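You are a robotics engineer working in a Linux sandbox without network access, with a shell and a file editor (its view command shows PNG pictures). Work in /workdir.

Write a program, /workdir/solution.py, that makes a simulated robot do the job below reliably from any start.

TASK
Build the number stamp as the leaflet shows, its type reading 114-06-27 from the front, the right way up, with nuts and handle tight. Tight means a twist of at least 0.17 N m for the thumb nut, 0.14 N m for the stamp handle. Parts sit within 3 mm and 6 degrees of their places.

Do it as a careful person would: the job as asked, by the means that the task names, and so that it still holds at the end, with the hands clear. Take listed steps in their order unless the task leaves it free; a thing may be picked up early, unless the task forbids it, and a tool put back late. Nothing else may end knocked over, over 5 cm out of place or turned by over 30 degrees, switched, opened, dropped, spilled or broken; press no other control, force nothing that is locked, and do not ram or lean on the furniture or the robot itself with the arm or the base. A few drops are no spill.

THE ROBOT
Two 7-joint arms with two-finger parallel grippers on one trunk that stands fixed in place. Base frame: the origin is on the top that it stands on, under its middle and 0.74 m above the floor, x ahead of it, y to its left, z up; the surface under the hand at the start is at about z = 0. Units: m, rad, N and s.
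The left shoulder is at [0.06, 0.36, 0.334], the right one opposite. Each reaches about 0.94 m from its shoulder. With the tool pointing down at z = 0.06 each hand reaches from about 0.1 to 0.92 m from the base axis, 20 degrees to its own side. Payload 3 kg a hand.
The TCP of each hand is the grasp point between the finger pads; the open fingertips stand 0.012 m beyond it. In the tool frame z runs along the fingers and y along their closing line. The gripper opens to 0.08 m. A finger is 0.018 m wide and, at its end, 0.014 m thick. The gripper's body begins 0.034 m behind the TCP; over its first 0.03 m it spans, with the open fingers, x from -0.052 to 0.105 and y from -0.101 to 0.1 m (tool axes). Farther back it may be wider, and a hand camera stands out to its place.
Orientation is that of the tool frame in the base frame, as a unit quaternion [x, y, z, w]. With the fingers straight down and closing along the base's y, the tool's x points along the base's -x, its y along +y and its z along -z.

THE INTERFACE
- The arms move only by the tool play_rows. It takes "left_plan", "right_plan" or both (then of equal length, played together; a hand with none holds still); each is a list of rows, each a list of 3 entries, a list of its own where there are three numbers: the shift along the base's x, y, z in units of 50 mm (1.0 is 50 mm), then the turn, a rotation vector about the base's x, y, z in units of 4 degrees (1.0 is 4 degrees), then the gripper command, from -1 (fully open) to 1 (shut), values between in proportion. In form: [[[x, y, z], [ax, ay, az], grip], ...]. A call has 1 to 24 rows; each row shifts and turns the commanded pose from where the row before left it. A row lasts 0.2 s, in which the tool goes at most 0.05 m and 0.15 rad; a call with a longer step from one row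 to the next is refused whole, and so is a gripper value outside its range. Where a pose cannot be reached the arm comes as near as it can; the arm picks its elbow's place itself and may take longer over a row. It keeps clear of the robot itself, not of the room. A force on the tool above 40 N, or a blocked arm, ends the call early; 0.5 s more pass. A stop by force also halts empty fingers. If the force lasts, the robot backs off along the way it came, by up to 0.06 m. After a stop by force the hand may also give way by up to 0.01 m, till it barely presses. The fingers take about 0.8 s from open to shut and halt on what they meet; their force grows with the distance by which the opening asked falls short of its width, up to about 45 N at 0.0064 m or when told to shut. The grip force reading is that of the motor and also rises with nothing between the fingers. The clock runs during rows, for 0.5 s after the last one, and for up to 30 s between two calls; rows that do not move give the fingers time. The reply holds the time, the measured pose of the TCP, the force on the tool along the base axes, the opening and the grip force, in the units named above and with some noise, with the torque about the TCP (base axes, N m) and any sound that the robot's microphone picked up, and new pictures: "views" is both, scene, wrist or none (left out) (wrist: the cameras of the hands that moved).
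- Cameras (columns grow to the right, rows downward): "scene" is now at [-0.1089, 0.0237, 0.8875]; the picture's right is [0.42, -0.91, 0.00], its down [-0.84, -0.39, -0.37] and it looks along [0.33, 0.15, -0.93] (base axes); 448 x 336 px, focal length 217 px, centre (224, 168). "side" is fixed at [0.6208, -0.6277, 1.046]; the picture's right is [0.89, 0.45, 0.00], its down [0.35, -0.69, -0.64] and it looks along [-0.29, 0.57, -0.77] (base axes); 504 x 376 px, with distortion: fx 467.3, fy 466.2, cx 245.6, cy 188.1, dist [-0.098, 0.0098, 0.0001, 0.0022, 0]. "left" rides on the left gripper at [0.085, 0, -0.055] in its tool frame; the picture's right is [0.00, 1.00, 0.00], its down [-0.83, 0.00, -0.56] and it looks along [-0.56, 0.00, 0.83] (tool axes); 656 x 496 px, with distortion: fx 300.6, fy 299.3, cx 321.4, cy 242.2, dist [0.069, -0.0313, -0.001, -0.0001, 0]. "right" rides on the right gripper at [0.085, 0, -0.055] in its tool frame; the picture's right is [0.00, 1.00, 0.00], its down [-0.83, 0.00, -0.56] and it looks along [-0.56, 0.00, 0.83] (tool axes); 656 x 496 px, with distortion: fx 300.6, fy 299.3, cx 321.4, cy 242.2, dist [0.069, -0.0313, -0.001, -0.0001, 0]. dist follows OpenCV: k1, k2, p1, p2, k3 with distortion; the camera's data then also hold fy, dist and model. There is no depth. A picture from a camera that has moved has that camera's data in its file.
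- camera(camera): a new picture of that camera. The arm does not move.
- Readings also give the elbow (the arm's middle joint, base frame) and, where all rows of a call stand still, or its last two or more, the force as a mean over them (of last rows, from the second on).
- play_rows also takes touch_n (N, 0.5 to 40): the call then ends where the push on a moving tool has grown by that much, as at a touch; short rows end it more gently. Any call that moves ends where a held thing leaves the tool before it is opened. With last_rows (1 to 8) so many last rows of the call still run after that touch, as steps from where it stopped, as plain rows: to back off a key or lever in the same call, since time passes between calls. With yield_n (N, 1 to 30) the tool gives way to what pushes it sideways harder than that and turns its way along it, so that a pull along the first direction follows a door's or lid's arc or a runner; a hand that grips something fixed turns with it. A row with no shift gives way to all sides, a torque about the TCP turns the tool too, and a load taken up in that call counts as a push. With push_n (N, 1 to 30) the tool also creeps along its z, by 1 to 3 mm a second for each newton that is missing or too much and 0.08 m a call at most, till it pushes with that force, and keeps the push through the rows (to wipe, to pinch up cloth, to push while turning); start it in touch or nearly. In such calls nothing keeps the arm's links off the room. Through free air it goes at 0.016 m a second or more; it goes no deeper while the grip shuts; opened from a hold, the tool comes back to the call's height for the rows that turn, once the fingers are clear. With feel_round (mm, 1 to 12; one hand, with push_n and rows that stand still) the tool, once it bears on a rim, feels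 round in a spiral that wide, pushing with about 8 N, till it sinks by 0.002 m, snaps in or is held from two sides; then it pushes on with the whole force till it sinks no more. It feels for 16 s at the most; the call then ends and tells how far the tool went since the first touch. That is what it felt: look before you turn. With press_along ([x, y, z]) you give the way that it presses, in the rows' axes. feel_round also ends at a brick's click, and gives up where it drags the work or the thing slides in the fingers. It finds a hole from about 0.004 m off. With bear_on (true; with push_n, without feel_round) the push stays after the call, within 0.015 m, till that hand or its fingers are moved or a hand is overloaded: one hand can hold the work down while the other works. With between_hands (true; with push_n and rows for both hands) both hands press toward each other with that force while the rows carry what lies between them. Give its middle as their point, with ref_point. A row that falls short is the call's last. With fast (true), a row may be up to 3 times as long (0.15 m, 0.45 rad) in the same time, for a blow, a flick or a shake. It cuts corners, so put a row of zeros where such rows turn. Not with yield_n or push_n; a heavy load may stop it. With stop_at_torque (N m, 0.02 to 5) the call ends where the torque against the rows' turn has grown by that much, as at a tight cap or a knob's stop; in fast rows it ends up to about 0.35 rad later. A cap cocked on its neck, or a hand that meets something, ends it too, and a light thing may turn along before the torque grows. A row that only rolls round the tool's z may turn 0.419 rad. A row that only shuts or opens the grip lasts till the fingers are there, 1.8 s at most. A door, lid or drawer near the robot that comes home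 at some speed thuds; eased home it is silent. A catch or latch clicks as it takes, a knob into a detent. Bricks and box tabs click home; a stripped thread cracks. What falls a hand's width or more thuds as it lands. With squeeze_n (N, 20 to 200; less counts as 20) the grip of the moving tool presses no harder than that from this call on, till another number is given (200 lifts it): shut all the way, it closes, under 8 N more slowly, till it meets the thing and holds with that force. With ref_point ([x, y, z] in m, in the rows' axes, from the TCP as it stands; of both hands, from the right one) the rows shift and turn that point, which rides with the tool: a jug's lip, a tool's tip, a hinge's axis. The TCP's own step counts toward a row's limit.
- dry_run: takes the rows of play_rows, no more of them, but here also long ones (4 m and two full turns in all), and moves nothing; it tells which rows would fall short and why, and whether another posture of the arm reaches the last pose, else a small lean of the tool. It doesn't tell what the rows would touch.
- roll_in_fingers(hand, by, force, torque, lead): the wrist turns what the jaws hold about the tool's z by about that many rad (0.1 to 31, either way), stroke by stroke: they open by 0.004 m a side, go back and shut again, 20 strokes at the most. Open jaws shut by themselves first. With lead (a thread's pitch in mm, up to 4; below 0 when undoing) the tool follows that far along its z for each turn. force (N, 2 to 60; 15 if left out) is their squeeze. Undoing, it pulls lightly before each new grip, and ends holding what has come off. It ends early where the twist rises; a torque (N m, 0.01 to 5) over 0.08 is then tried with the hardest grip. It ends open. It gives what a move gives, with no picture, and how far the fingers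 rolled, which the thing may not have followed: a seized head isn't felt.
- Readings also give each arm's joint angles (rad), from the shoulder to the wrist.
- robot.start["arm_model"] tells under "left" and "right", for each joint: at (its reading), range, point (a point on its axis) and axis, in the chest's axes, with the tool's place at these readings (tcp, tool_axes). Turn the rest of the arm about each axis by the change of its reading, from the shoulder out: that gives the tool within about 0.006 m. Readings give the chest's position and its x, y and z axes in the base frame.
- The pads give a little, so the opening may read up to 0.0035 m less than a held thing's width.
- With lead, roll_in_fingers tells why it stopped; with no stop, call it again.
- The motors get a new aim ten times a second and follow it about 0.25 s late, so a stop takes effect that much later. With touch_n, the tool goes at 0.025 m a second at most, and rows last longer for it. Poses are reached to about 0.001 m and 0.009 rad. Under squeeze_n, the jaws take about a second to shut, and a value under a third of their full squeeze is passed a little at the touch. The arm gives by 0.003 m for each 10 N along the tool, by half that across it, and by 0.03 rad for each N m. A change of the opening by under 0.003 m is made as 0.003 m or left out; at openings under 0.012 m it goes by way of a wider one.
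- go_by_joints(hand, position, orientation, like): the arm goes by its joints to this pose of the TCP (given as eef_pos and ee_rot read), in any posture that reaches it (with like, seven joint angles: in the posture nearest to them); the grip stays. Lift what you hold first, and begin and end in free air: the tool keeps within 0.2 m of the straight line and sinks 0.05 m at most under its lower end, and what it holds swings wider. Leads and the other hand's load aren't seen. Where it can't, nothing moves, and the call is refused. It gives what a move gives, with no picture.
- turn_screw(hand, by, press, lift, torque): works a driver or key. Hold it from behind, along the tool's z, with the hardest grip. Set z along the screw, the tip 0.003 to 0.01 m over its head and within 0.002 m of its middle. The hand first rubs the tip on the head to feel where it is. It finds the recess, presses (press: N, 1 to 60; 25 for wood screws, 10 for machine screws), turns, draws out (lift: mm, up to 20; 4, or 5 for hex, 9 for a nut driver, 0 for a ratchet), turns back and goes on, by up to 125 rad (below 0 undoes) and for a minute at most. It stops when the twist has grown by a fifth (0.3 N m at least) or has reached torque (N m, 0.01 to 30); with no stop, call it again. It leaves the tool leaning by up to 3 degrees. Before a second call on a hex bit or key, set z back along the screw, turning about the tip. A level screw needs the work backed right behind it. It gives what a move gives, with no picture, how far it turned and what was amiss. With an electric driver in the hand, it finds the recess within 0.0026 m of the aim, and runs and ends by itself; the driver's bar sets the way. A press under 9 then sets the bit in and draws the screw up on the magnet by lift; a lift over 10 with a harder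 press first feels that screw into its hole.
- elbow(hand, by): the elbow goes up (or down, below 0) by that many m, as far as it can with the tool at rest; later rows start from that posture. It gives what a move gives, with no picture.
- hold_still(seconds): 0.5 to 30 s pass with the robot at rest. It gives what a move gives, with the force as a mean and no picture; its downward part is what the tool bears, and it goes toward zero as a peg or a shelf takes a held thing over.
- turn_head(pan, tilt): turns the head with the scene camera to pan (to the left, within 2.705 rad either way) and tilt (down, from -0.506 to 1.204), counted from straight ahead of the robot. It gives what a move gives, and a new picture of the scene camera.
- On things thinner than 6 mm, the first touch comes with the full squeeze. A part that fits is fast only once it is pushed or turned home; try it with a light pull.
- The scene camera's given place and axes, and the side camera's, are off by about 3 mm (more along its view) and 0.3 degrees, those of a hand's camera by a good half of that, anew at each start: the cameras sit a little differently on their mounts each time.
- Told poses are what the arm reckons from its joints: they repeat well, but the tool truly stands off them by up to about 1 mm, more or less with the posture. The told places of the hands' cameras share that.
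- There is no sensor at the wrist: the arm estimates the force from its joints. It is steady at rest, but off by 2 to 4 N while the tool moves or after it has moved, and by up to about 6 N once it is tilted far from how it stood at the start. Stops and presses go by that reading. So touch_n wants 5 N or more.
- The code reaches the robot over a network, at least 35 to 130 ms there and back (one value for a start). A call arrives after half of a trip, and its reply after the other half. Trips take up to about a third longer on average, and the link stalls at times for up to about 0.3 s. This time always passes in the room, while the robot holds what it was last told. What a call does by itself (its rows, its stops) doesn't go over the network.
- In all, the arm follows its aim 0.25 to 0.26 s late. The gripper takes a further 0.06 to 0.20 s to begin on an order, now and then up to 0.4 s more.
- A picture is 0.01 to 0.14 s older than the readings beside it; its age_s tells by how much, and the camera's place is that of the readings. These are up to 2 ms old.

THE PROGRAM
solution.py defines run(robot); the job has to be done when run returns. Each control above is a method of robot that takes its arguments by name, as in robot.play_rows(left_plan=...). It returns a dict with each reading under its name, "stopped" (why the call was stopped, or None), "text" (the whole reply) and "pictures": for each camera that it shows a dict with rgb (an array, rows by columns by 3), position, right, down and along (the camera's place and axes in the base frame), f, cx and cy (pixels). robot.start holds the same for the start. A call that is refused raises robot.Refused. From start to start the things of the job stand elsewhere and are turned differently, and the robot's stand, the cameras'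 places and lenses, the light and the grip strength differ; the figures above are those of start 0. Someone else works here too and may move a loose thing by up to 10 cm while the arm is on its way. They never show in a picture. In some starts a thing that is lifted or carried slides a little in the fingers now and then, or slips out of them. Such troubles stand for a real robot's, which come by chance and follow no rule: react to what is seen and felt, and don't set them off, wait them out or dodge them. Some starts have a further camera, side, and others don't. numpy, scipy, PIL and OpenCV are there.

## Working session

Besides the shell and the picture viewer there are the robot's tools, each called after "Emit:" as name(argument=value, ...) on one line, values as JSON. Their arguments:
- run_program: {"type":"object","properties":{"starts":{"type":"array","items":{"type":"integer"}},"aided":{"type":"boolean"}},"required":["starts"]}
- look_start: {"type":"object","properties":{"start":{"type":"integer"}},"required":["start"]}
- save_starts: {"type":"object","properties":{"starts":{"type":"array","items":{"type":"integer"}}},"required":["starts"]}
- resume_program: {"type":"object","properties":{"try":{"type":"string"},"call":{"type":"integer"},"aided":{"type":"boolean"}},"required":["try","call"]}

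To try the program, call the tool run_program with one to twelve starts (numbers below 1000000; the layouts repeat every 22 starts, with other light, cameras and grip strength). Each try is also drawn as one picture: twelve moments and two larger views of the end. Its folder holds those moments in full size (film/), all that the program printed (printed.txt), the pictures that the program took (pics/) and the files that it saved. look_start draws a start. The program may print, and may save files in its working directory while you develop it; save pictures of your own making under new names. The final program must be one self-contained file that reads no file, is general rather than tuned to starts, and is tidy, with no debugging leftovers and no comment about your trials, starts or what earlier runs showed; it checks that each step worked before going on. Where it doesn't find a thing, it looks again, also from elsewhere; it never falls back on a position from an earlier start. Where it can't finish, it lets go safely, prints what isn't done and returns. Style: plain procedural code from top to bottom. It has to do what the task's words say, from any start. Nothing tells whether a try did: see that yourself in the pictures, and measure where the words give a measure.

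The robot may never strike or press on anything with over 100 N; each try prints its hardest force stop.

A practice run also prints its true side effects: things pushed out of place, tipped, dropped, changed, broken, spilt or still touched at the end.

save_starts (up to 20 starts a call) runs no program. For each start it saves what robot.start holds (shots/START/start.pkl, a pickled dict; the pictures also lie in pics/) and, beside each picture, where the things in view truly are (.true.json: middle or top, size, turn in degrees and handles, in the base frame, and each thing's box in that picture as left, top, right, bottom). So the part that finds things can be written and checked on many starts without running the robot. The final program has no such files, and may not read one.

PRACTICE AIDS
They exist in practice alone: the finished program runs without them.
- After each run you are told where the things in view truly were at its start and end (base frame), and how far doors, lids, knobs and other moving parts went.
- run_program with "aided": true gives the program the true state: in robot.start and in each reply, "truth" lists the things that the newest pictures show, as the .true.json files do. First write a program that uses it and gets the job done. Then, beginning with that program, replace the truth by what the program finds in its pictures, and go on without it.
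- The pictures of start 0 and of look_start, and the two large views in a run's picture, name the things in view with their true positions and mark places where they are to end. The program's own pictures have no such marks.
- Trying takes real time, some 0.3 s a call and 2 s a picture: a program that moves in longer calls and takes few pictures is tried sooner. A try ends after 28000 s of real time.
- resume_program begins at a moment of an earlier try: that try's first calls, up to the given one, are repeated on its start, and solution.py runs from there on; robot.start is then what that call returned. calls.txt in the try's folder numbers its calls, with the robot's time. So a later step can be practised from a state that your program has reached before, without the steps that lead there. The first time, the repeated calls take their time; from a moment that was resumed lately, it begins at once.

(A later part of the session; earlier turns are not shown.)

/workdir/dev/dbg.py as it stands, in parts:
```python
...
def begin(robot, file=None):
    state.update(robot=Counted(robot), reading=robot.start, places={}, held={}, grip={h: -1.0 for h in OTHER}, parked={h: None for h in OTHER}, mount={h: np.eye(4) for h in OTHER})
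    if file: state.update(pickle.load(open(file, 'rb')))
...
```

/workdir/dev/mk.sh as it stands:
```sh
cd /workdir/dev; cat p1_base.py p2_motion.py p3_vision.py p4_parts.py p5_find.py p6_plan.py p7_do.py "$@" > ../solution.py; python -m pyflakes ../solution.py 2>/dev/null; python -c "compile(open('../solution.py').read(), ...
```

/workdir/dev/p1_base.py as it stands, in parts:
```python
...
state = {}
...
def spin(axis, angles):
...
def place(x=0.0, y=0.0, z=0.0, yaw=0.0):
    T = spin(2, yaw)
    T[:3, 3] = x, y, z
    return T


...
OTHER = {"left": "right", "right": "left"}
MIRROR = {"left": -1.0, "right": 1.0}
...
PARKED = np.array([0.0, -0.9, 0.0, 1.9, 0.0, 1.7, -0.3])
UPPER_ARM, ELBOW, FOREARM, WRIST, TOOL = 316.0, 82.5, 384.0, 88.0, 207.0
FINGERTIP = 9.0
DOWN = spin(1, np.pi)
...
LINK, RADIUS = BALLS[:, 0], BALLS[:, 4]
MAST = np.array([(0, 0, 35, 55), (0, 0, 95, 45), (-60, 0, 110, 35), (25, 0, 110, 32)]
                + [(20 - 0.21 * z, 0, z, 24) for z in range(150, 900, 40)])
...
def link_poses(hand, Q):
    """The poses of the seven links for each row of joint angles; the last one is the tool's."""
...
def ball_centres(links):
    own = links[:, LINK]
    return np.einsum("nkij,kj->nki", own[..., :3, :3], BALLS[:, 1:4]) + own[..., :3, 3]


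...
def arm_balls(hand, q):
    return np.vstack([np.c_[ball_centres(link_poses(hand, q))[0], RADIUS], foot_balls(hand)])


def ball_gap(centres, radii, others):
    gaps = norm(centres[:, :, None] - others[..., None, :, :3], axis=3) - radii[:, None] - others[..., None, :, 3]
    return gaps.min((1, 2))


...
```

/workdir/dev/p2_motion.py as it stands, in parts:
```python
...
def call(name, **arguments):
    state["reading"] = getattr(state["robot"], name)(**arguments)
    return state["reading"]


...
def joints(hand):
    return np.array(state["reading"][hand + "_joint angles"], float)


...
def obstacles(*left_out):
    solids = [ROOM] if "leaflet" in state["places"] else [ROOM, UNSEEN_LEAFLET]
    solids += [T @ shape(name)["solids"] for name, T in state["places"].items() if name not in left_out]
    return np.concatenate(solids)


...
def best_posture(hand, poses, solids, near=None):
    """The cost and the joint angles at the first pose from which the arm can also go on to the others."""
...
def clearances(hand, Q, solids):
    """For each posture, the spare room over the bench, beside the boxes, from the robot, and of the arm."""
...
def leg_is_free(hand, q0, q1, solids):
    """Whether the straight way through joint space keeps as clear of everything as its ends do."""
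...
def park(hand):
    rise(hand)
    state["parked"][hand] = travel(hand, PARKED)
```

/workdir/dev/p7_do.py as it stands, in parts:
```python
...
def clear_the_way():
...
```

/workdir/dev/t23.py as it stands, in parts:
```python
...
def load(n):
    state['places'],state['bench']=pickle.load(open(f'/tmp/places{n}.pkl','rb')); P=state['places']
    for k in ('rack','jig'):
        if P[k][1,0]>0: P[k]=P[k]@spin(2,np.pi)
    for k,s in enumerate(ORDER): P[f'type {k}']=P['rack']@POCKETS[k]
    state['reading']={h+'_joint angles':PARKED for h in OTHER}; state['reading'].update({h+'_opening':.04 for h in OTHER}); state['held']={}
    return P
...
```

View /tmp/m.png

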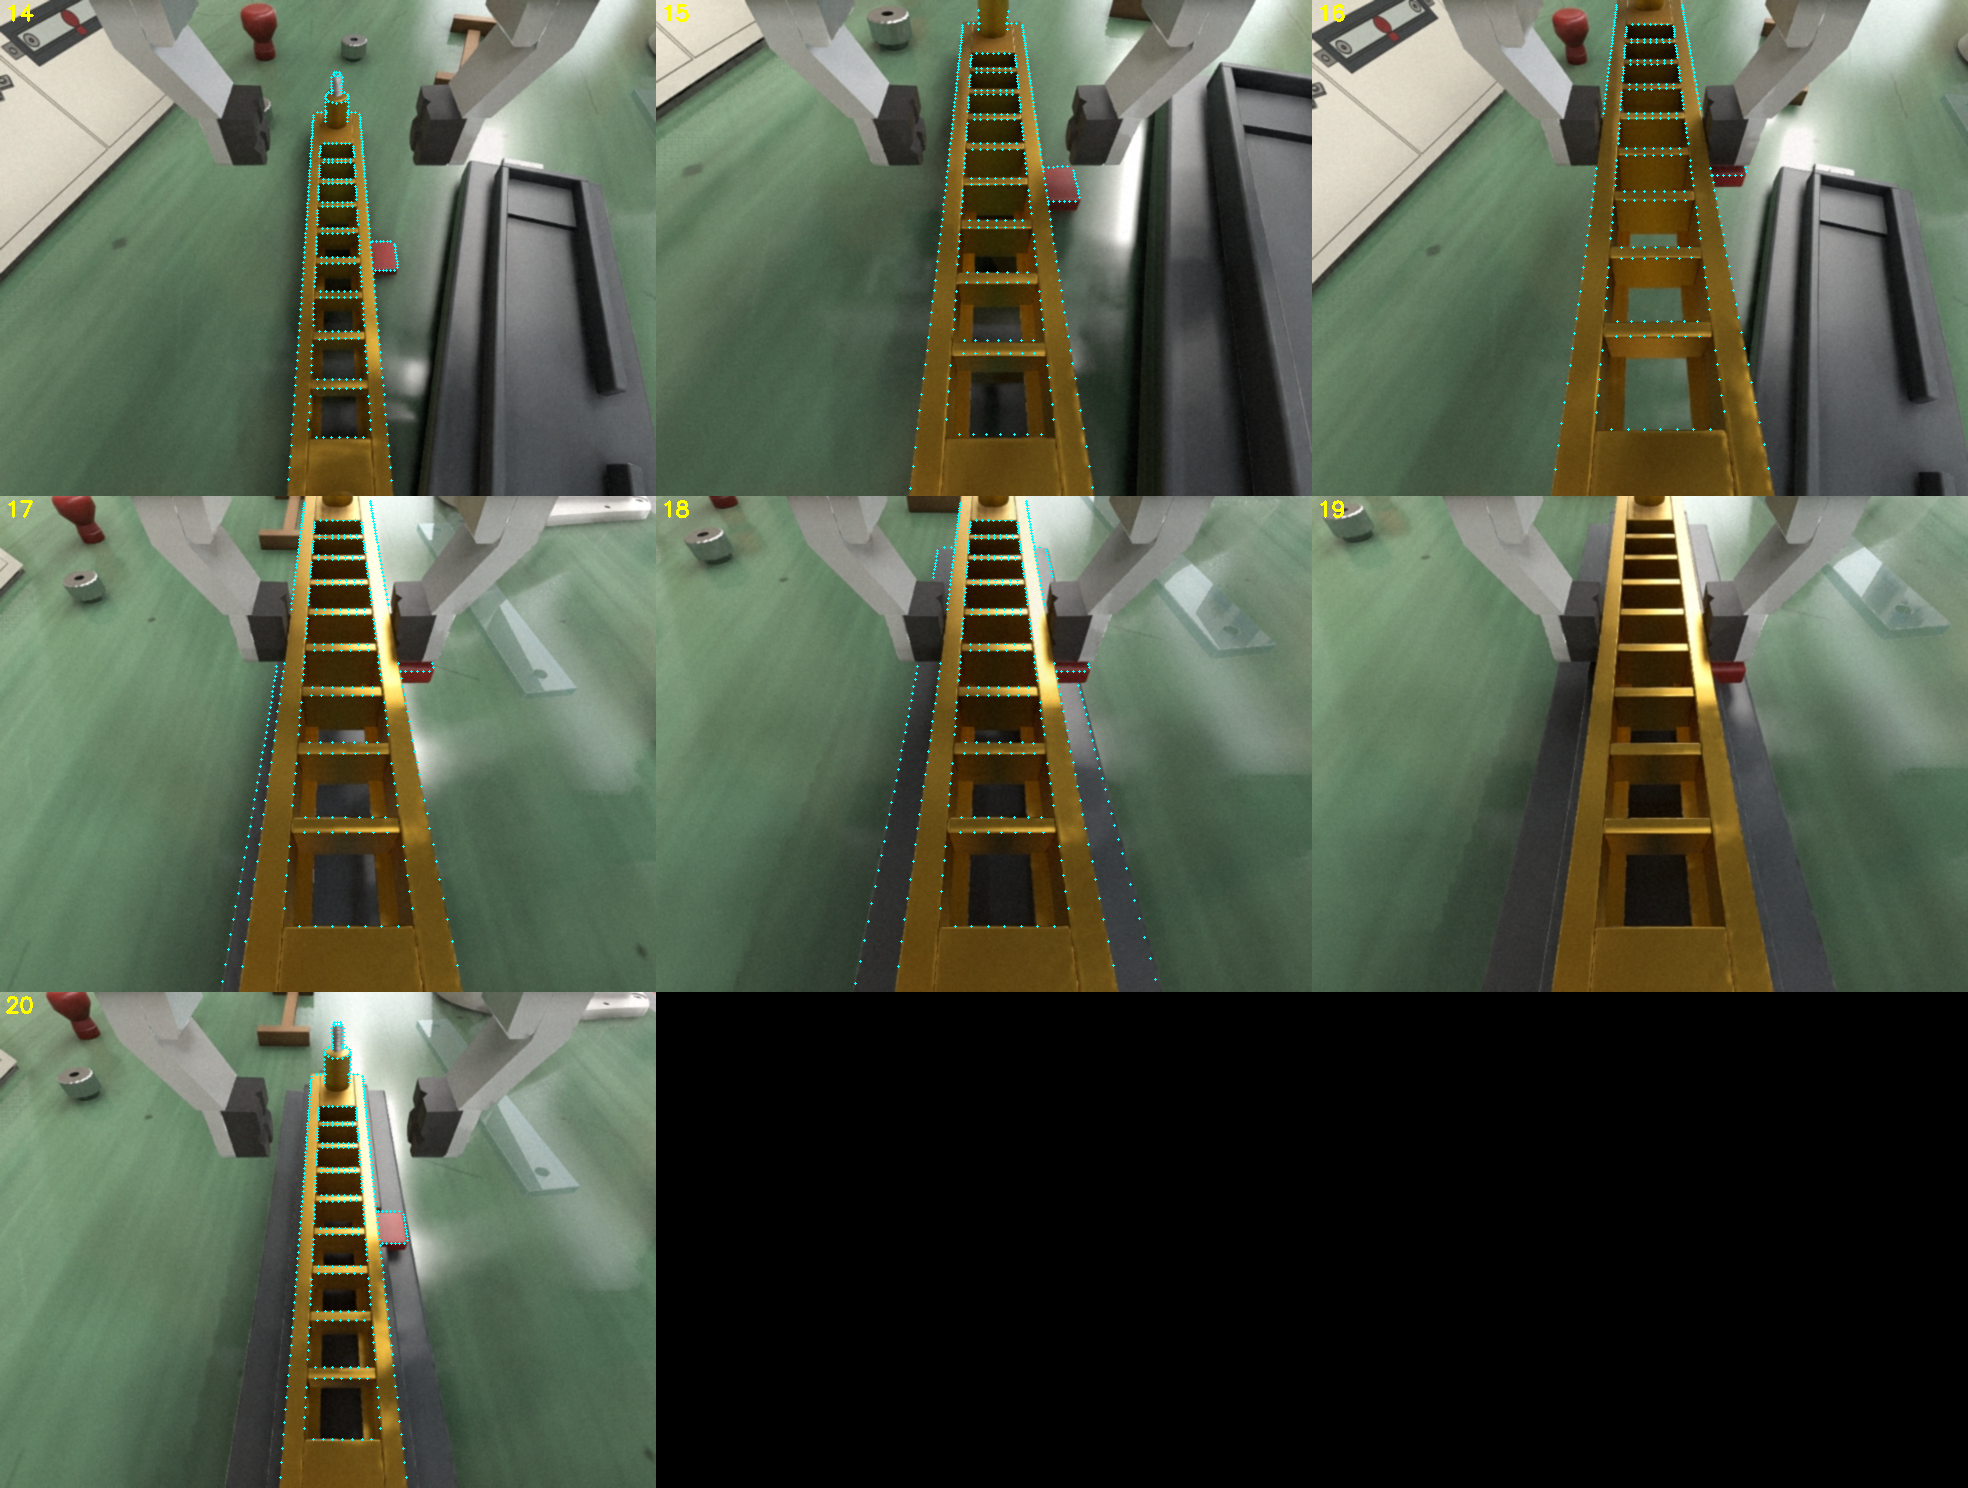

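```bash
cd /workdir; cut -c1-260 runs/011_start10/calls.txt | head -24; grep -h refused runs/0{08,09,10}_*/trace.txt | cut -c1-220 | head -30
```

```text
1 0.8 s play_rows
2 1.6 s play_rows
3 3.4 s play_rows
4 4.2 s play_rows
5 6.0 s go_by_joints
6 7.8 s go_by_joints
7 9.1 s go_by_joints
8 11.6 s go_by_joints
9 13.6 s go_by_joints
10 15.2 s play_rows
11 15.3 s camera
12 16.8 s play_rows
13 16.9 s camera
14 18.3 s play_rows
15 18.4 s camera
16 18.6 s camera
17 20.9 s go_by_joints
18 21.0 s camera
19 22.9 s go_by_joints
20 23.1 s camera
21 25.0 s go_by_joints
22 25.1 s camera
23 27.9 s go_by_joints
24 29.9 s go_by_joints
refused left [-0.86 -0.19  0.86  2.83 -2.82 -0.46 -2.  ] [ 1.03  0.17 -1.13  2.86 -2.5  -0.26 -2.42] [256. 336. 138.] [257. 336.  78.] it found no way there; nothing moved
refused left [ 0.32 -0.12 -0.02  2.46 -0.03  1.1  -3.21] [ 1.92  0.36 -1.94  2.84 -2.45 -0.55 -2.46] [444. 243. 226.] [267. 316. 138.] it found no way there; nothing moved
refused left [-0.3  -0.26 -0.04  2.62  0.13  1.06 -2.77] [ 2.    0.25 -2.01  2.81 -2.65 -0.49 -2.46] [403. 460. 226.] [268. 325. 138.] it found no way there; nothing moved
refused left [-0.3  -0.37 -0.04  2.54  0.12  1.24 -2.74] [ 1.87  0.37 -1.94  2.84 -2.44 -0.55 -2.71] [402. 460. 285.] [268. 325. 138.] it found no way there; nothing moved
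refused left [-0.3  -0.37 -0.04  2.54  0.12  1.24 -2.74] [ 2.    0.25 -2.01  2.81 -2.65 -0.49 -2.46] [402. 460. 285.] [268. 325. 138.] it found no way there; nothing movedgrep: runs/008_*/trace.txt: No such file or directory
grep: runs/009_*/trace.txt: No such file or directory
```

```bash
cd /workdir/dev; sed -i 's/^FINGERTIP = 9.0/FINGERTIP = 12.0/' p1_base.py
cat > x2.py <<'E'

def run(robot):
    begin(robot, '/workdir/runs/011_start10/state_survey.pkl'); state['parked'] = {h: None for h in OTHER}; state['grip'] = {h: -1.0 for h in OTHER}; clear_the_way()
    rng = np.random.default_rng(1); log = []
    for hand in OTHER:
        s = -MIRROR[hand]; count = 0
        while count < 130:
            mode = rng.integers(4)
            if mode == 0: q = PARKED.copy()
            else:
                if mode == 1: p = rng.uniform([150, -300, 110], [450, 550, 450]) * [1, s, 1]
                else:
                    a, r = rng.uniform(-1.6, 0.9), rng.uniform(120, 290); side = s if mode == 2 else -s
                    p = np.array([60 + r * np.cos(a), side * (360 + r * np.sin(a)), rng.uniform(90, 130)])
                T = place(*p, rng.uniform(0, 6.28)) @ spin(1, rng.choice([0, 0, .17, -.17, .35, -.35, .6])) @ DOWN
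                c, q = best_posture(hand, [T], obstacles())
                if q is None or clearances(hand, q, obstacles())[:2].min() < 0: continue
            q0 = joints(hand)
            if np.abs(q - q0).max() < .05 or not leg_is_free(hand, q0, q, obstacles()): continue
            T = link_poses(hand, q)[0, 6]; count += 1; t0 = state['reading']['clock']
            try:
                call("go_by_joints", hand=hand, position=list(T[:3, 3] / 1000), like=list(q), orientation=list(Rotation.from_matrix(T[:3, :3]).as_quat()))
                log.append((hand, q0, q, joints(hand), state['reading']['clock'] - t0, state['reading']['stopped']))
            except robot.Refused as why:
                log.append((hand, q0, q, None, 0, str(why)))
        park(hand)
    pickle.dump(log, open('log.pkl', 'wb'))
E
sh mk.sh dbg.py x2.py
```

```text
(no output)
```

Emit:
run_program(starts=[10], aided=true)

```text
start 10: the program ran to its end; ended at 910 s after 274 calls; force stops 0; side effects: none; picture: runs/012_start10/film.png
truly, at the start (base frame, m): stamp frame middle [0.328, -0.046, 0.023], turned -72.0 degrees; number type middle [0.313, 0.285, 0.023], turned -80.0 degrees; number type middle [0.376, 0.249, 0.023], turned -80.0 degrees; number type middle [0.274, 0.185, 0.023], turned -80.0 degrees; dash type middle [0.361, 0.34, 0.023], turned -80.0 degrees; number type middle [0.25, 0.321, 0.023], turned -80.0 degrees; number type middle [0.329, 0.195, 0.023], turned -80.0 degrees; dash type middle [0.266, 0.231, 0.023], turned -80.0 degrees; number type middle [0.369, 0.295, 0.023], turned -80.0 degrees; number type middle [0.306, 0.331, 0.023], turned -80.0 degrees; stamp cover middle [0.137, -0.153, 0.008], turned 97.0 degrees; thumb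 nut middle [0.428, -0.142, 0.008], turned 8.0 degrees; thumb nut middle [0.391, -0.263, 0.008], turned -125.0 degrees; stamp handle middle [0.469, -0.24, 0.018], turned -78.0 degrees; stamp leaflet middle [0.58, 0.035, 0.133], turned -86.0 degrees; cover rest middle [0.29, -0.29, 0.006], turned -90.0 degrees
truly, at the end (base frame, m): stamp frame middle [0.328, -0.046, 0.023], turned -72.0 degrees; number type middle [0.313, 0.285, 0.023], turned -80.0 degrees; number type middle [0.376, 0.249, 0.023], turned -80.0 degrees; number type middle [0.274, 0.185, 0.023], turned -80.0 degrees; dash type middle [0.361, 0.34, 0.023], turned -80.0 degrees; number type middle [0.25, 0.321, 0.023], turned -80.0 degrees; number type middle [0.329, 0.195, 0.023], turned -80.0 degrees; dash type middle [0.266, 0.231, 0.023], turned -80.0 degrees; number type middle [0.369, 0.295, 0.023], turned -80.0 degrees; number type middle [0.306, 0.331, 0.023], turned -80.0 degrees; stamp cover middle [0.137, -0.153, 0.008], turned 97.0 degrees; thumb nut middle [0.428, -0.142, 0.008], turned 8.0 degrees; thumb nut middle [0.391, -0.263, 0.008], turned -125.0 degrees; stamp handle middle [0.469, -0.24, 0.018], turned -78.0 degrees
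```

```bash
cd /workdir/dev; cat > t24.py <<'E'
from lib import *
log=pickle.load(open(sorted(glob.glob('/workdir/runs/*/log.pkl'))[-1],'rb'))
rows=[]
for h,q0,q1,qe,dt,why in log:
    Q=np.linspace(q0,q1,40); L=link_poses(h,Q); p=L[:,6,:3,3]; c=ball_centres(L)
    d=p[-1]-p[0]; t=np.clip((p-p[0])@d/(d@d),0,1); dev=norm(p-p[0]-t[:,None]*d,axis=1).max()
    outer,inner=LINK>=4,LINK<=1
    own=np.concatenate([c[:,inner],np.broadcast_to(RADIUS[inner,None],(40,inner.sum(),1))],2)
    g=[ball_gap(c[:,~inner],RADIUS[~inner],arm_balls(OTHER[h],PARKED)),ball_gap(c[:,~inner],RADIUS[~inner],MAST),ball_gap(c[:,outer],RADIUS[outer],own)]
    rows.append((qe is None,h,dev,min(p[0,2],p[-1,2])-p[:,2].min(),p[:,2].max(),[x.min() for x in g],[x[-1] for x in g],q0,q1,qe,dt,why))
print(len(rows),sum(r[0] for r in rows))
for r in rows:
    if r[0]: print('REF',r[1][0],'dev %.0f sink %.0f top %.0f'%r[2:5],np.round(r[5]),np.round(r[6]),r[7],r[8],r[11][:28])
ok=[r for r in rows if not r[0]]
print('ok dev',np.percentile([r[2] for r in ok],[50,90,100]),'min gaps',np.sort([r[5] for r in ok],0)[:6].T)
for r in ok:
    if np.abs(r[9]-r[8]).max()>.1 or r[11]: print('DIFF',r[1][0],r[8],r[9],r[11])
print('parked ok',[(r[1][0],round(r[10],1)) for r in ok if r[4]>700 and r[8][1]==-.9])
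E
python t24.py | cut -c1-230 | head -90
```

```text
260 36
REF l dev 45 sink 5 top 124 [385. 164.  21.] [391. 166.  21.] [ 1.29  0.26 -1.15  2.71 -2.49 -0.4   1.55] [-0.93 -0.19  1.42  2.86 -2.59 -0.36 -2.5 ] it found no way there; nothi
REF l dev 50 sink 0 top 208 [106.  30. 123.] [106.  30. 123.] [ 0.62 -0.15  0.02  2.57 -0.41  1.22 -0.49] [ 1.4   0.13  0.06  2.59 -0.02  0.42  0.06] it found no way there; nothi
REF l dev 101 sink 0 top 722 [396. 231. 126.] [503. 231. 195.] [ 0.62 -0.15  0.02  2.57 -0.41  1.22 -0.49] [ 0.  -0.9  0.   1.9  0.   1.7 -0.3] it found no way there; nothi
REF l dev 110 sink 0 top 722 [265. 231. 156.] [503. 231. 195.] [ 0.84 -0.18  0.07  2.31  0.01  1.   -0.81] [ 0.  -0.9  0.   1.9  0.   1.7 -0.3] it found no way there; nothi
REF l dev 159 sink 0 top 722 [368. 184.  64.] [503. 231. 195.] [ 0.62 -0.27  0.03  3.    0.63  0.91  0.41] [ 0.  -0.9  0.   1.9  0.   1.7 -0.3] it found no way there; nothi
REF l dev 7 sink 0 top 184 [ 84.  41. 120.] [103.  41. 125.] [ 0.95 -0.05  0.4   2.62 -0.07  0.41 -2.8 ] [ 1.51  0.21 -0.01  2.58 -0.35  0.21 -2.35] it found no way there; nothi
REF l dev 155 sink 0 top 722 [286. 197. 106.] [503. 231. 195.] [ 1.58 -0.24 -0.77  2.72 -0.29  0.61 -3.31] [ 0.  -0.9  0.   1.9  0.   1.7 -0.3] it found no way there; nothi
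REF l dev 142 sink 0 top 722 [490. 231.  82.] [503. 231. 195.] [ 0.3  -0.13  0.    2.9  -0.    0.38 -2.96] [ 0.  -0.9  0.   1.9  0.   1.7 -0.3] it found no way there; nothi
REF l dev 156 sink 0 top 722 [330. 170.  71.] [503. 231. 195.] [ 0.9  -0.23 -0.06  2.98 -0.33  0.96 -0.19] [ 0.  -0.9  0.   1.9  0.   1.7 -0.3] it found no way there; nothi
REF l dev 156 sink 0 top 722 [330. 170.  71.] [503. 231. 195.] [ 0.9  -0.23 -0.06  2.98 -0.33  0.96 -0.19] [ 0.  -0.9  0.   1.9  0.   1.7 -0.3] it found no way there; nothi
REF l dev 154 sink 0 top 722 [372. 231.  92.] [503. 231. 195.] [ 0.74 -0.09 -0.1   2.83  0.08  0.56  0.24] [ 0.  -0.9  0.   1.9  0.   1.7 -0.3] it found no way there; nothi
REF l dev 161 sink 0 top 722 [503. 231.  65.] [503. 231. 195.] [ 0.39 -0.2  -0.64  3.02 -0.41  0.47 -3.18] [ 0.  -0.9  0.   1.9  0.   1.7 -0.3] it found no way there; nothi
REF l dev 161 sink 0 top 722 [503. 231.  65.] [503. 231. 195.] [ 0.39 -0.2  -0.64  3.02 -0.41  0.47 -3.18] [ 0.  -0.9  0.   1.9  0.   1.7 -0.3] it found no way there; nothi
REF l dev 151 sink 0 top 722 [426. 224.  75.] [503. 231. 195.] [ 0.37 -0.22  0.11  2.95  0.19  1.01  0.09] [ 0.  -0.9  0.   1.9  0.   1.7 -0.3] it found no way there; nothi
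REF l dev 151 sink 0 top 722 [426. 224.  75.] [503. 231. 195.] [ 0.37 -0.22  0.11  2.95  0.19  1.01  0.09] [ 0.  -0.9  0.   1.9  0.   1.7 -0.3] it found no way there; nothi
REF l dev 151 sink 0 top 722 [426. 224.  75.] [503. 231. 195.] [ 0.37 -0.22  0.11  2.95  0.19  1.01  0.09] [ 0.  -0.9  0.   1.9  0.   1.7 -0.3] it found no way there; nothi
REF l dev 151 sink 0 top 722 [426. 224.  75.] [503. 231. 195.] [ 0.37 -0.22  0.11  2.95  0.19  1.01  0.09] [ 0.  -0.9  0.   1.9  0.   1.7 -0.3] it found no way there; nothi
REF r dev 122 sink 0 top 722 [155. 154. 166.] [503. 231. 195.] [ 1.07 -0.23  0.06  2.23 -0.07  0.99  0.49] [ 0.  -0.9  0.   1.9  0.   1.7 -0.3] it found no way there; nothi
REF r dev 150 sink 0 top 722 [495. 216.  69.] [503. 231. 195.] [-0.34 -0.19  0.04  2.99 -0.24  0.48 -0.55] [ 0.  -0.9  0.   1.9  0.   1.7 -0.3] it found no way there; nothi
REF r dev 150 sink 0 top 722 [495. 216.  69.] [503. 231. 195.] [-0.34 -0.19  0.04  2.99 -0.24  0.48 -0.55] [ 0.  -0.9  0.   1.9  0.   1.7 -0.3] it found no way there; nothi
REF r dev 158 sink 0 top 722 [338. 185.  90.] [503. 231. 195.] [ 0.63 -0.1   0.03  2.84  0.1   0.99  0.06] [ 0.  -0.9  0.   1.9  0.   1.7 -0.3] it found no way there; nothi
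REF r dev 158 sink 0 top 722 [338. 185.  90.] [503. 231. 195.] [ 0.63 -0.1   0.03  2.84  0.1   0.99  0.06] [ 0.  -0.9  0.   1.9  0.   1.7 -0.3] it found no way there; nothi
REF r dev 158 sink 0 top 722 [338. 185.  90.] [503. 231. 195.] [ 0.63 -0.1   0.03  2.84  0.1   0.99  0.06] [ 0.  -0.9  0.   1.9  0.   1.7 -0.3] it found no way there; nothi
REF r dev 118 sink 0 top 722 [494. 216.  72.] [503. 231. 195.] [-0.28 -0.4   0.    2.97 -0.3   0.6  -1.3 ] [ 0.  -0.9  0.   1.9  0.   1.7 -0.3] it found no way there; nothi
REF r dev 75 sink 0 top 722 [428. 231. 124.] [503. 231. 195.] [ 0.26 -0.38  0.1   2.59  0.49  0.84  1.67] [ 0.  -0.9  0.   1.9  0.   1.7 -0.3] it found no way there; nothi
REF r dev 75 sink 0 top 722 [428. 231. 124.] [503. 231. 195.] [ 0.26 -0.38  0.1   2.59  0.49  0.84  1.67] [ 0.  -0.9  0.   1.9  0.   1.7 -0.3] it found no way there; nothi
REF r dev 97 sink 0 top 722 [494. 231. 102.] [503. 231. 195.] [ 0.14 -0.28 -0.12  2.76 -0.71  1.02 -0.73] [ 0.  -0.9  0.   1.9  0.   1.7 -0.3] it found no way there; nothi
REF r dev 97 sink 0 top 722 [494. 231. 102.] [503. 231. 195.] [ 0.14 -0.28 -0.12  2.76 -0.71  1.02 -0.73] [ 0.  -0.9  0.   1.9  0.   1.7 -0.3] it found no way there; nothi
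REF r dev 97 sink 0 top 722 [494. 231. 102.] [503. 231. 195.] [ 0.14 -0.28 -0.12  2.76 -0.71  1.02 -0.73] [ 0.  -0.9  0.   1.9  0.   1.7 -0.3] it found no way there; nothi
REF r dev 97 sink 0 top 722 [494. 231. 102.] [503. 231. 195.] [ 0.14 -0.28 -0.12  2.76 -0.71  1.02 -0.73] [ 0.  -0.9  0.   1.9  0.   1.7 -0.3] it found no way there; nothi
REF r dev 144 sink 0 top 722 [492. 213.  79.] [503. 231. 195.] [-0.54 -0.17 -0.1   2.92  0.49  0.91  0.35] [ 0.  -0.9  0.   1.9  0.   1.7 -0.3] it found no way there; nothi
REF r dev 144 sink 0 top 722 [492. 213.  79.] [503. 231. 195.] [-0.54 -0.17 -0.1   2.92  0.49  0.91  0.35] [ 0.  -0.9  0.   1.9  0.   1.7 -0.3] it found no way there; nothi
REF r dev 125 sink 0 top 722 [498. 222.  78.] [503. 231. 195.] [-0.23 -0.29 -0.05  2.93 -0.04  0.5  -2.4 ] [ 0.  -0.9  0.   1.9  0.   1.7 -0.3] it found no way there; nothi
REF r dev 125 sink 0 top 722 [498. 222.  78.] [503. 231. 195.] [-0.23 -0.29 -0.05  2.93 -0.04  0.5  -2.4 ] [ 0.  -0.9  0.   1.9  0.   1.7 -0.3] it found no way there; nothi
REF r dev 135 sink 0 top 722 [247. 199. 139.] [503. 231. 195.] [ 1.04 -0.24 -0.07  2.46 -0.81  0.73 -1.6 ] [ 0.  -0.9  0.   1.9  0.   1.7 -0.3] it found no way there; nothi
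REF r dev 135 sink 0 top 722 [247. 199. 139.] [503. 231. 195.] [ 1.04 -0.24 -0.07  2.46 -0.81  0.73 -1.6 ] [ 0.  -0.9  0.   1.9  0.   1.7 -0.3] it found no way there; nothi
ok dev [ 72.2  150.64 169.05] min gaps [[54.23 54.77 57.19 57.49 57.61 57.63]
 [21.49 24.91 25.09 28.03 28.64 28.73]
 [21.43 21.87 23.25 24.25 30.88 31.18]]
DIFF l [ 0.55 -0.05  0.33  2.58  0.32  0.56  1.72] [ 0.38 -0.05  0.51  2.58  0.34  0.56  1.7 ] None
DIFF l [ 1.15 -0.05  0.2   2.62 -0.09  0.41 -2.78] [ 0.95 -0.05  0.4   2.62 -0.07  0.41 -2.8 ] None
DIFF l [ 1.09  0.03 -0.22  2.2   0.21  0.97 -1.92] [ 0.95  0.03 -0.08  2.2   0.21  0.96 -1.92] None
DIFF l [-0.63  0.03  0.11  2.82  2.56 -0.31 -1.2 ] [-0.34  0.03 -0.18  2.81  2.58 -0.31 -1.21] None
DIFF l [ 0.68  0.02 -0.22  2.8  -2.63 -0.36  1.14] [ 0.55  0.02 -0.09  2.8  -2.63 -0.36  1.14] None
DIFF l [ 1.95 -0.02 -1.14  2.   -0.02  1.15  0.35] [ 1.76 -0.01 -0.96  2.   -0.01  1.16  0.34] None
DIFF r [-0.12  0.02  1.16  1.81  0.1   1.45  0.74] [0.35 0.01 0.69 1.8  0.11 1.46 0.74] None
DIFF r [ 0.83  0.05  0.12  2.46 -0.62  0.61  1.75] [ 0.66  0.05  0.3   2.46 -0.62  0.62  1.76] None
DIFF r [ 0.91 -0.04  0.44  2.06  0.15  0.99 -0.77] [ 1.01 -0.04  0.34  2.06  0.15  0.99 -0.77] None
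DIFF r [ 2.19 -0.02 -0.98  1.81  0.15  1.39  1.28] [ 2.05 -0.02 -0.83  1.81  0.15  1.39  1.28] None
DIFF r [-0.81 -0.05  0.21  2.85  0.38  0.91  0.2 ] [-0.66 -0.04  0.05  2.85  0.37  0.91  0.21] None
DIFF r [ 1.31  0.04 -0.1   1.86 -0.36  1.16  1.39] [ 1.09  0.04  0.12  1.85 -0.37  1.17  1.4 ] None
DIFF r [ 0.94  0.13  0.13  1.81 -0.03  1.03 -3.07] [ 0.81  0.13  0.27  1.82 -0.05  1.03 -3.06] None
DIFF r [ 1.9  -0.02 -1.05  2.58 -0.02  0.57 -2.68] [ 1.75 -0.01 -0.9   2.58 -0.02  0.57 -2.68] None
DIFF r [ 0.94 -0.04 -0.24  2.36 -0.01  0.82  1.72] [ 0.77 -0.04 -0.06  2.36 -0.    0.82  1.71] None
parked ok [('l', 4.9), ('l', 4.9), ('l', 2.6), ('l', 3.3), ('l', 4.9), ('l', 3.3), ('l', 3.3), ('l', 3.1), ('l', 3.1), ('l', 2.8), ('l', 4.2), ('l', 4.9), ('l', 4.9), ('l', 3.0), ('l', 3.4), ('l', 2.8), ('l', 3.4), ('l', 2.6), ('l
```

```bash
cd /workdir/dev; cat > t25.py <<'E'
from lib import *
log=pickle.load(open(sorted(glob.glob('/workdir/runs/*/log.pkl'))[-1],'rb')); seen=set(); out=[]
for h,q0,q1,qe,dt,why in log:
    if q1[1]!=-.9 or tuple(q0.round(2)) in seen: continue
    seen.add(tuple(q0.round(2)))
    Q=np.linspace(q0,q1,40); L=link_poses(h,Q); p=L[:,6,:3,3]
    dev=norm(p-np.linspace(p[0],p[-1],40),axis=1).max(); tilt=np.degrees(np.arccos(-L[:,6,2,2]))
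    out.append((qe is None,h[0],'dev %.0f len %.0f tilt %.0f %.0f dt %.1f'%(dev,norm(p[-1]-p[0]),tilt[0],tilt.max(),dt),p[0].round(),q0,'' if qe is None else (qe-q1).round(2).__abs__().max()))
for o in sorted(out,key=lambda o:o[:2]): print(*o)
E
python t25.py
```

```text
False l dev 138 len 624 tilt 10 25 dt 4.9 [ 435. -178.  432.] [ 0.93  0.47  0.07  1.12 -0.06  1.71 -3.34] 0.01
False l dev 124 len 510 tilt 34 34 dt 4.9 [155. -42. 450.] [ 1.47 -0.79 -0.14  2.68 -0.02  0.66 -3.29] 0.0
False l dev 120 len 558 tilt 0 25 dt 2.6 [214.  52. 268.] [ 1.1  -0.56  0.    2.79  0.    0.9   0.38] 0.01
False l dev 94 len 464 tilt 10 25 dt 3.3 [263. 230. 280.] [ 1.46 -1.48 -0.75  3.02 -0.92  1.58  1.61] 0.01
False l dev 152 len 588 tilt 0 25 dt 4.9 [394.  97. 203.] [ 1.89 -0.45 -1.26  2.59 -0.61  0.8  -3.37] 0.01
False l dev 97 len 501 tilt 10 25 dt 3.3 [310.  71. 313.] [ 0.93 -0.55 -0.03  2.69 -0.18  0.9  -2.14] 0.02
False l dev 157 len 617 tilt 20 25 dt 3.3 [228. 225. 126.] [ 1.51 -0.59 -1.02  3.02 -0.69  0.98  0.34] 0.01
False l dev 122 len 569 tilt 10 25 dt 3.1 [ 392. -100.  399.] [ 1.37 -0.04 -0.46  1.97  0.13  1.11 -0.95] 0.0
False l dev 45 len 370 tilt 0 25 dt 3.1 [346. 503. 383.] [-0.48 -0.77  0.01  2.62  0.01  1.29  1.32] 0.01
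False l dev 81 len 487 tilt 20 25 dt 2.8 [357. 433. 243.] [-0.09 -0.73 -0.03  3.01 -0.5   0.8  -1.58] 0.01
False l dev 145 len 644 tilt 10 25 dt 4.2 [439.  37. 181.] [ 0.62  0.05  0.09  2.51 -0.11  0.42 -2.81] 0.01
False l dev 86 len 468 tilt 0 25 dt 4.9 [397. 223. 284.] [ 0.89 -0.58 -0.5   2.7  -0.33  0.98 -3.32] 0.0
False l dev 141 len 599 tilt 20 25 dt 4.9 [287. 211. 143.] [ 1.35 -0.39 -0.75  2.91 -0.62  0.92 -3.34] 0.01
False l dev 127 len 619 tilt 10 25 dt 3.0 [380. -57. 271.] [ 0.95  0.03 -0.08  2.2   0.21  0.96 -1.92] 0.01
False l dev 67 len 446 tilt 20 25 dt 3.4 [399. 321. 287.] [ 0.23 -0.64  0.03  2.82 -0.41  0.93  1.64] 0.01
False l dev 58 len 421 tilt 20 25 dt 2.8 [415. 171. 361.] [ 0.38 -0.46 -0.03  2.48  0.36  1.17 -1.77] 0.01
False l dev 45 len 410 tilt 10 25 dt 3.4 [279. 510. 342.] [-0.46 -1.07 -0.05  2.91 -0.18  1.2  -2.25] 0.0
False l dev 51 len 418 tilt 20 25 dt 2.6 [290. 544. 348.] [-0.72 -1.11 -0.02  2.98  0.14  0.95 -0.44] 0.01
False l dev 30 len 292 tilt 10 25 dt 4.8 [327. 408. 434.] [ 0.78 -1.04 -0.54  2.47 -0.49  1.8  -3.32] 0.0
False l dev 37 len 354 tilt 20 25 dt 3.6 [344. 139. 449.] [ 0.03 -0.82  0.35  2.49  0.59  1.36  1.79] 0.01
False r dev 167 len 664 tilt 20 25 dt 3.6 [364.  26. 185.] [ 0.66  0.05  0.3   2.46 -0.62  0.62  1.76] 0.01
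False r dev 79 len 477 tilt 20 25 dt 2.3 [ 330. -251.  259.] [ 0.27 -0.51  0.02  2.74  0.16  1.24  0.35] 0.01
False r dev 96 len 531 tilt 20 25 dt 4.1 [ 167. -183.  243.] [ 0.44 -0.98  0.41  3.02  0.54  1.41 -2.73] 0.0
False r dev 27 len 380 tilt 0 25 dt 2.5 [ 262. -435.  353.] [-0.35 -1.2   0.    2.9   0.    1.44  0.21] 0.01
False r dev 124 len 528 tilt 0 25 dt 3.6 [ 353. -543.  229.] [-1.32 -0.65  0.82  2.81  0.6   0.9   1.78] 0.0
False r dev 140 len 679 tilt 34 34 dt 3.0 [405. 121. 252.] [0.7  0.44 0.12 1.68 0.41 1.44 0.75] 0.01
False r dev 73 len 477 tilt 20 25 dt 3.7 [ 246. -501.  271.] [-0.77 -0.82 -0.07  2.92  0.2   1.32 -2.47] 0.0
False r dev 167 len 677 tilt 10 25 dt 3.1 [164. 196. 366.] [ 1.01 -0.04  0.34  2.06  0.15  0.99 -0.77] 0.01
False r dev 25 len 319 tilt 0 25 dt 3.4 [ 320. -361.  404.] [ 0.01 -0.99 -0.01  2.69 -0.01  1.45 -2.23] 0.0
False r dev 60 len 434 tilt 0 25 dt 3.6 [215. -64. 420.] [ 0.17 -0.96  0.64  2.47  0.52  1.53  1.79] 0.01
False r dev 55 len 403 tilt 0 25 dt 4.5 [ 392. -511.  358.] [-0.37 -0.59 -0.05  2.57 -0.03  1.17 -3.05] 0.0
False r dev 46 len 439 tilt 10 25 dt 4.9 [ 185. -182.  341.] [ 1.23 -1.4  -0.28  3.   -0.25  1.36 -3.31] 0.01
False r dev 162 len 604 tilt 10 25 dt 4.2 [227. 165. 437.] [ 2.05 -0.02 -0.83  1.81  0.15  1.39  1.28] 0.0
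False r dev 155 len 633 tilt 34 34 dt 2.5 [ 282. -467.   99.] [-0.66 -0.04  0.05  2.85  0.37  0.91  0.21] 0.0
False r dev 129 len 587 tilt 20 25 dt 2.9 [262.  87. 345.] [ 1.25  0.03 -0.13  1.95  0.06  1.5   0.13] 0.01
False r dev 157 len 652 tilt 0 25 dt 4.0 [352. -23. 165.] [ 1.75 -0.01 -0.9   2.58 -0.02  0.57 -2.68] 0.01
True l dev 101 len 538 tilt 34 34 dt 0.0 [370. 212. 208.] [ 0.62 -0.15  0.02  2.57 -0.41  1.22 -0.49] 
True l dev 111 len 559 tilt 0 25 dt 0.0 [356. -20. 316.] [ 0.84 -0.18  0.07  2.31  0.01  1.   -0.81] 
True l dev 159 len 633 tilt 34 34 dt 0.0 [201. 174. 127.] [ 0.62 -0.27  0.03  3.    0.63  0.91  0.41] 
True l dev 155 len 620 tilt 0 25 dt 0.0 [318.  60. 179.] [ 1.58 -0.24 -0.77  2.72 -0.29  0.61 -3.31] 
True l dev 143 len 612 tilt 0 25 dt 0.0 [390. 258. 124.] [ 0.3  -0.13  0.    2.9  -0.    0.38 -2.96] 
True l dev 156 len 625 tilt 34 34 dt 0.0 [220. 237. 117.] [ 0.9  -0.23 -0.06  2.98 -0.33  0.96 -0.19] 
True l dev 154 len 640 tilt 10 25 dt 0.0 [324. 155. 116.] [ 0.74 -0.09 -0.1   2.83  0.08  0.56  0.24] 
True l dev 162 len 629 tilt 10 25 dt 0.0 [324. 402.  94.] [ 0.39 -0.2  -0.64  3.02 -0.41  0.47 -3.18] 
True l dev 151 len 616 tilt 35 35 dt 0.0 [229. 252. 121.] [ 0.37 -0.22  0.11  2.95  0.19  1.01  0.09] 
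True r dev 125 len 570 tilt 10 25 dt 0.0 [283. 100. 386.] [ 1.07 -0.23  0.06  2.23 -0.07  0.99  0.49] 
True r dev 150 len 620 tilt 10 25 dt 0.0 [ 334. -452.  110.] [-0.34 -0.19  0.04  2.99 -0.24  0.48 -0.55] 
True r dev 158 len 631 tilt 34 34 dt 0.0 [ 237. -209.  114.] [ 0.63 -0.1   0.03  2.84  0.1   0.99  0.06] 
True r dev 118 len 563 tilt 10 25 dt 0.0 [ 359. -459.  170.] [-0.28 -0.4   0.    2.97 -0.3   0.6  -1.3 ] 
True r dev 76 len 480 tilt 20 25 dt 0.0 [ 446. -169.  303.] [ 0.26 -0.38  0.1   2.59  0.49  0.84  1.67] 
True r dev 98 len 534 tilt 34 34 dt 0.0 [ 390. -435.  200.] [ 0.14 -0.28 -0.12  2.76 -0.71  1.02 -0.73] 
True r dev 144 len 613 tilt 35 35 dt 0.0 [ 281. -457.  118.] [-0.54 -0.17 -0.1   2.92  0.49  0.91  0.35] 
True r dev 126 len 578 tilt 0 25 dt 0.0 [ 381. -450.  156.] [-0.23 -0.29 -0.05  2.93 -0.04  0.5  -2.4 ] 
True r dev 140 len 558 tilt 34 35 dt 0.0 [386.  23. 323.] [ 1.04 -0.24 -0.07  2.46 -0.81  0.73 -1.6 ] 
```

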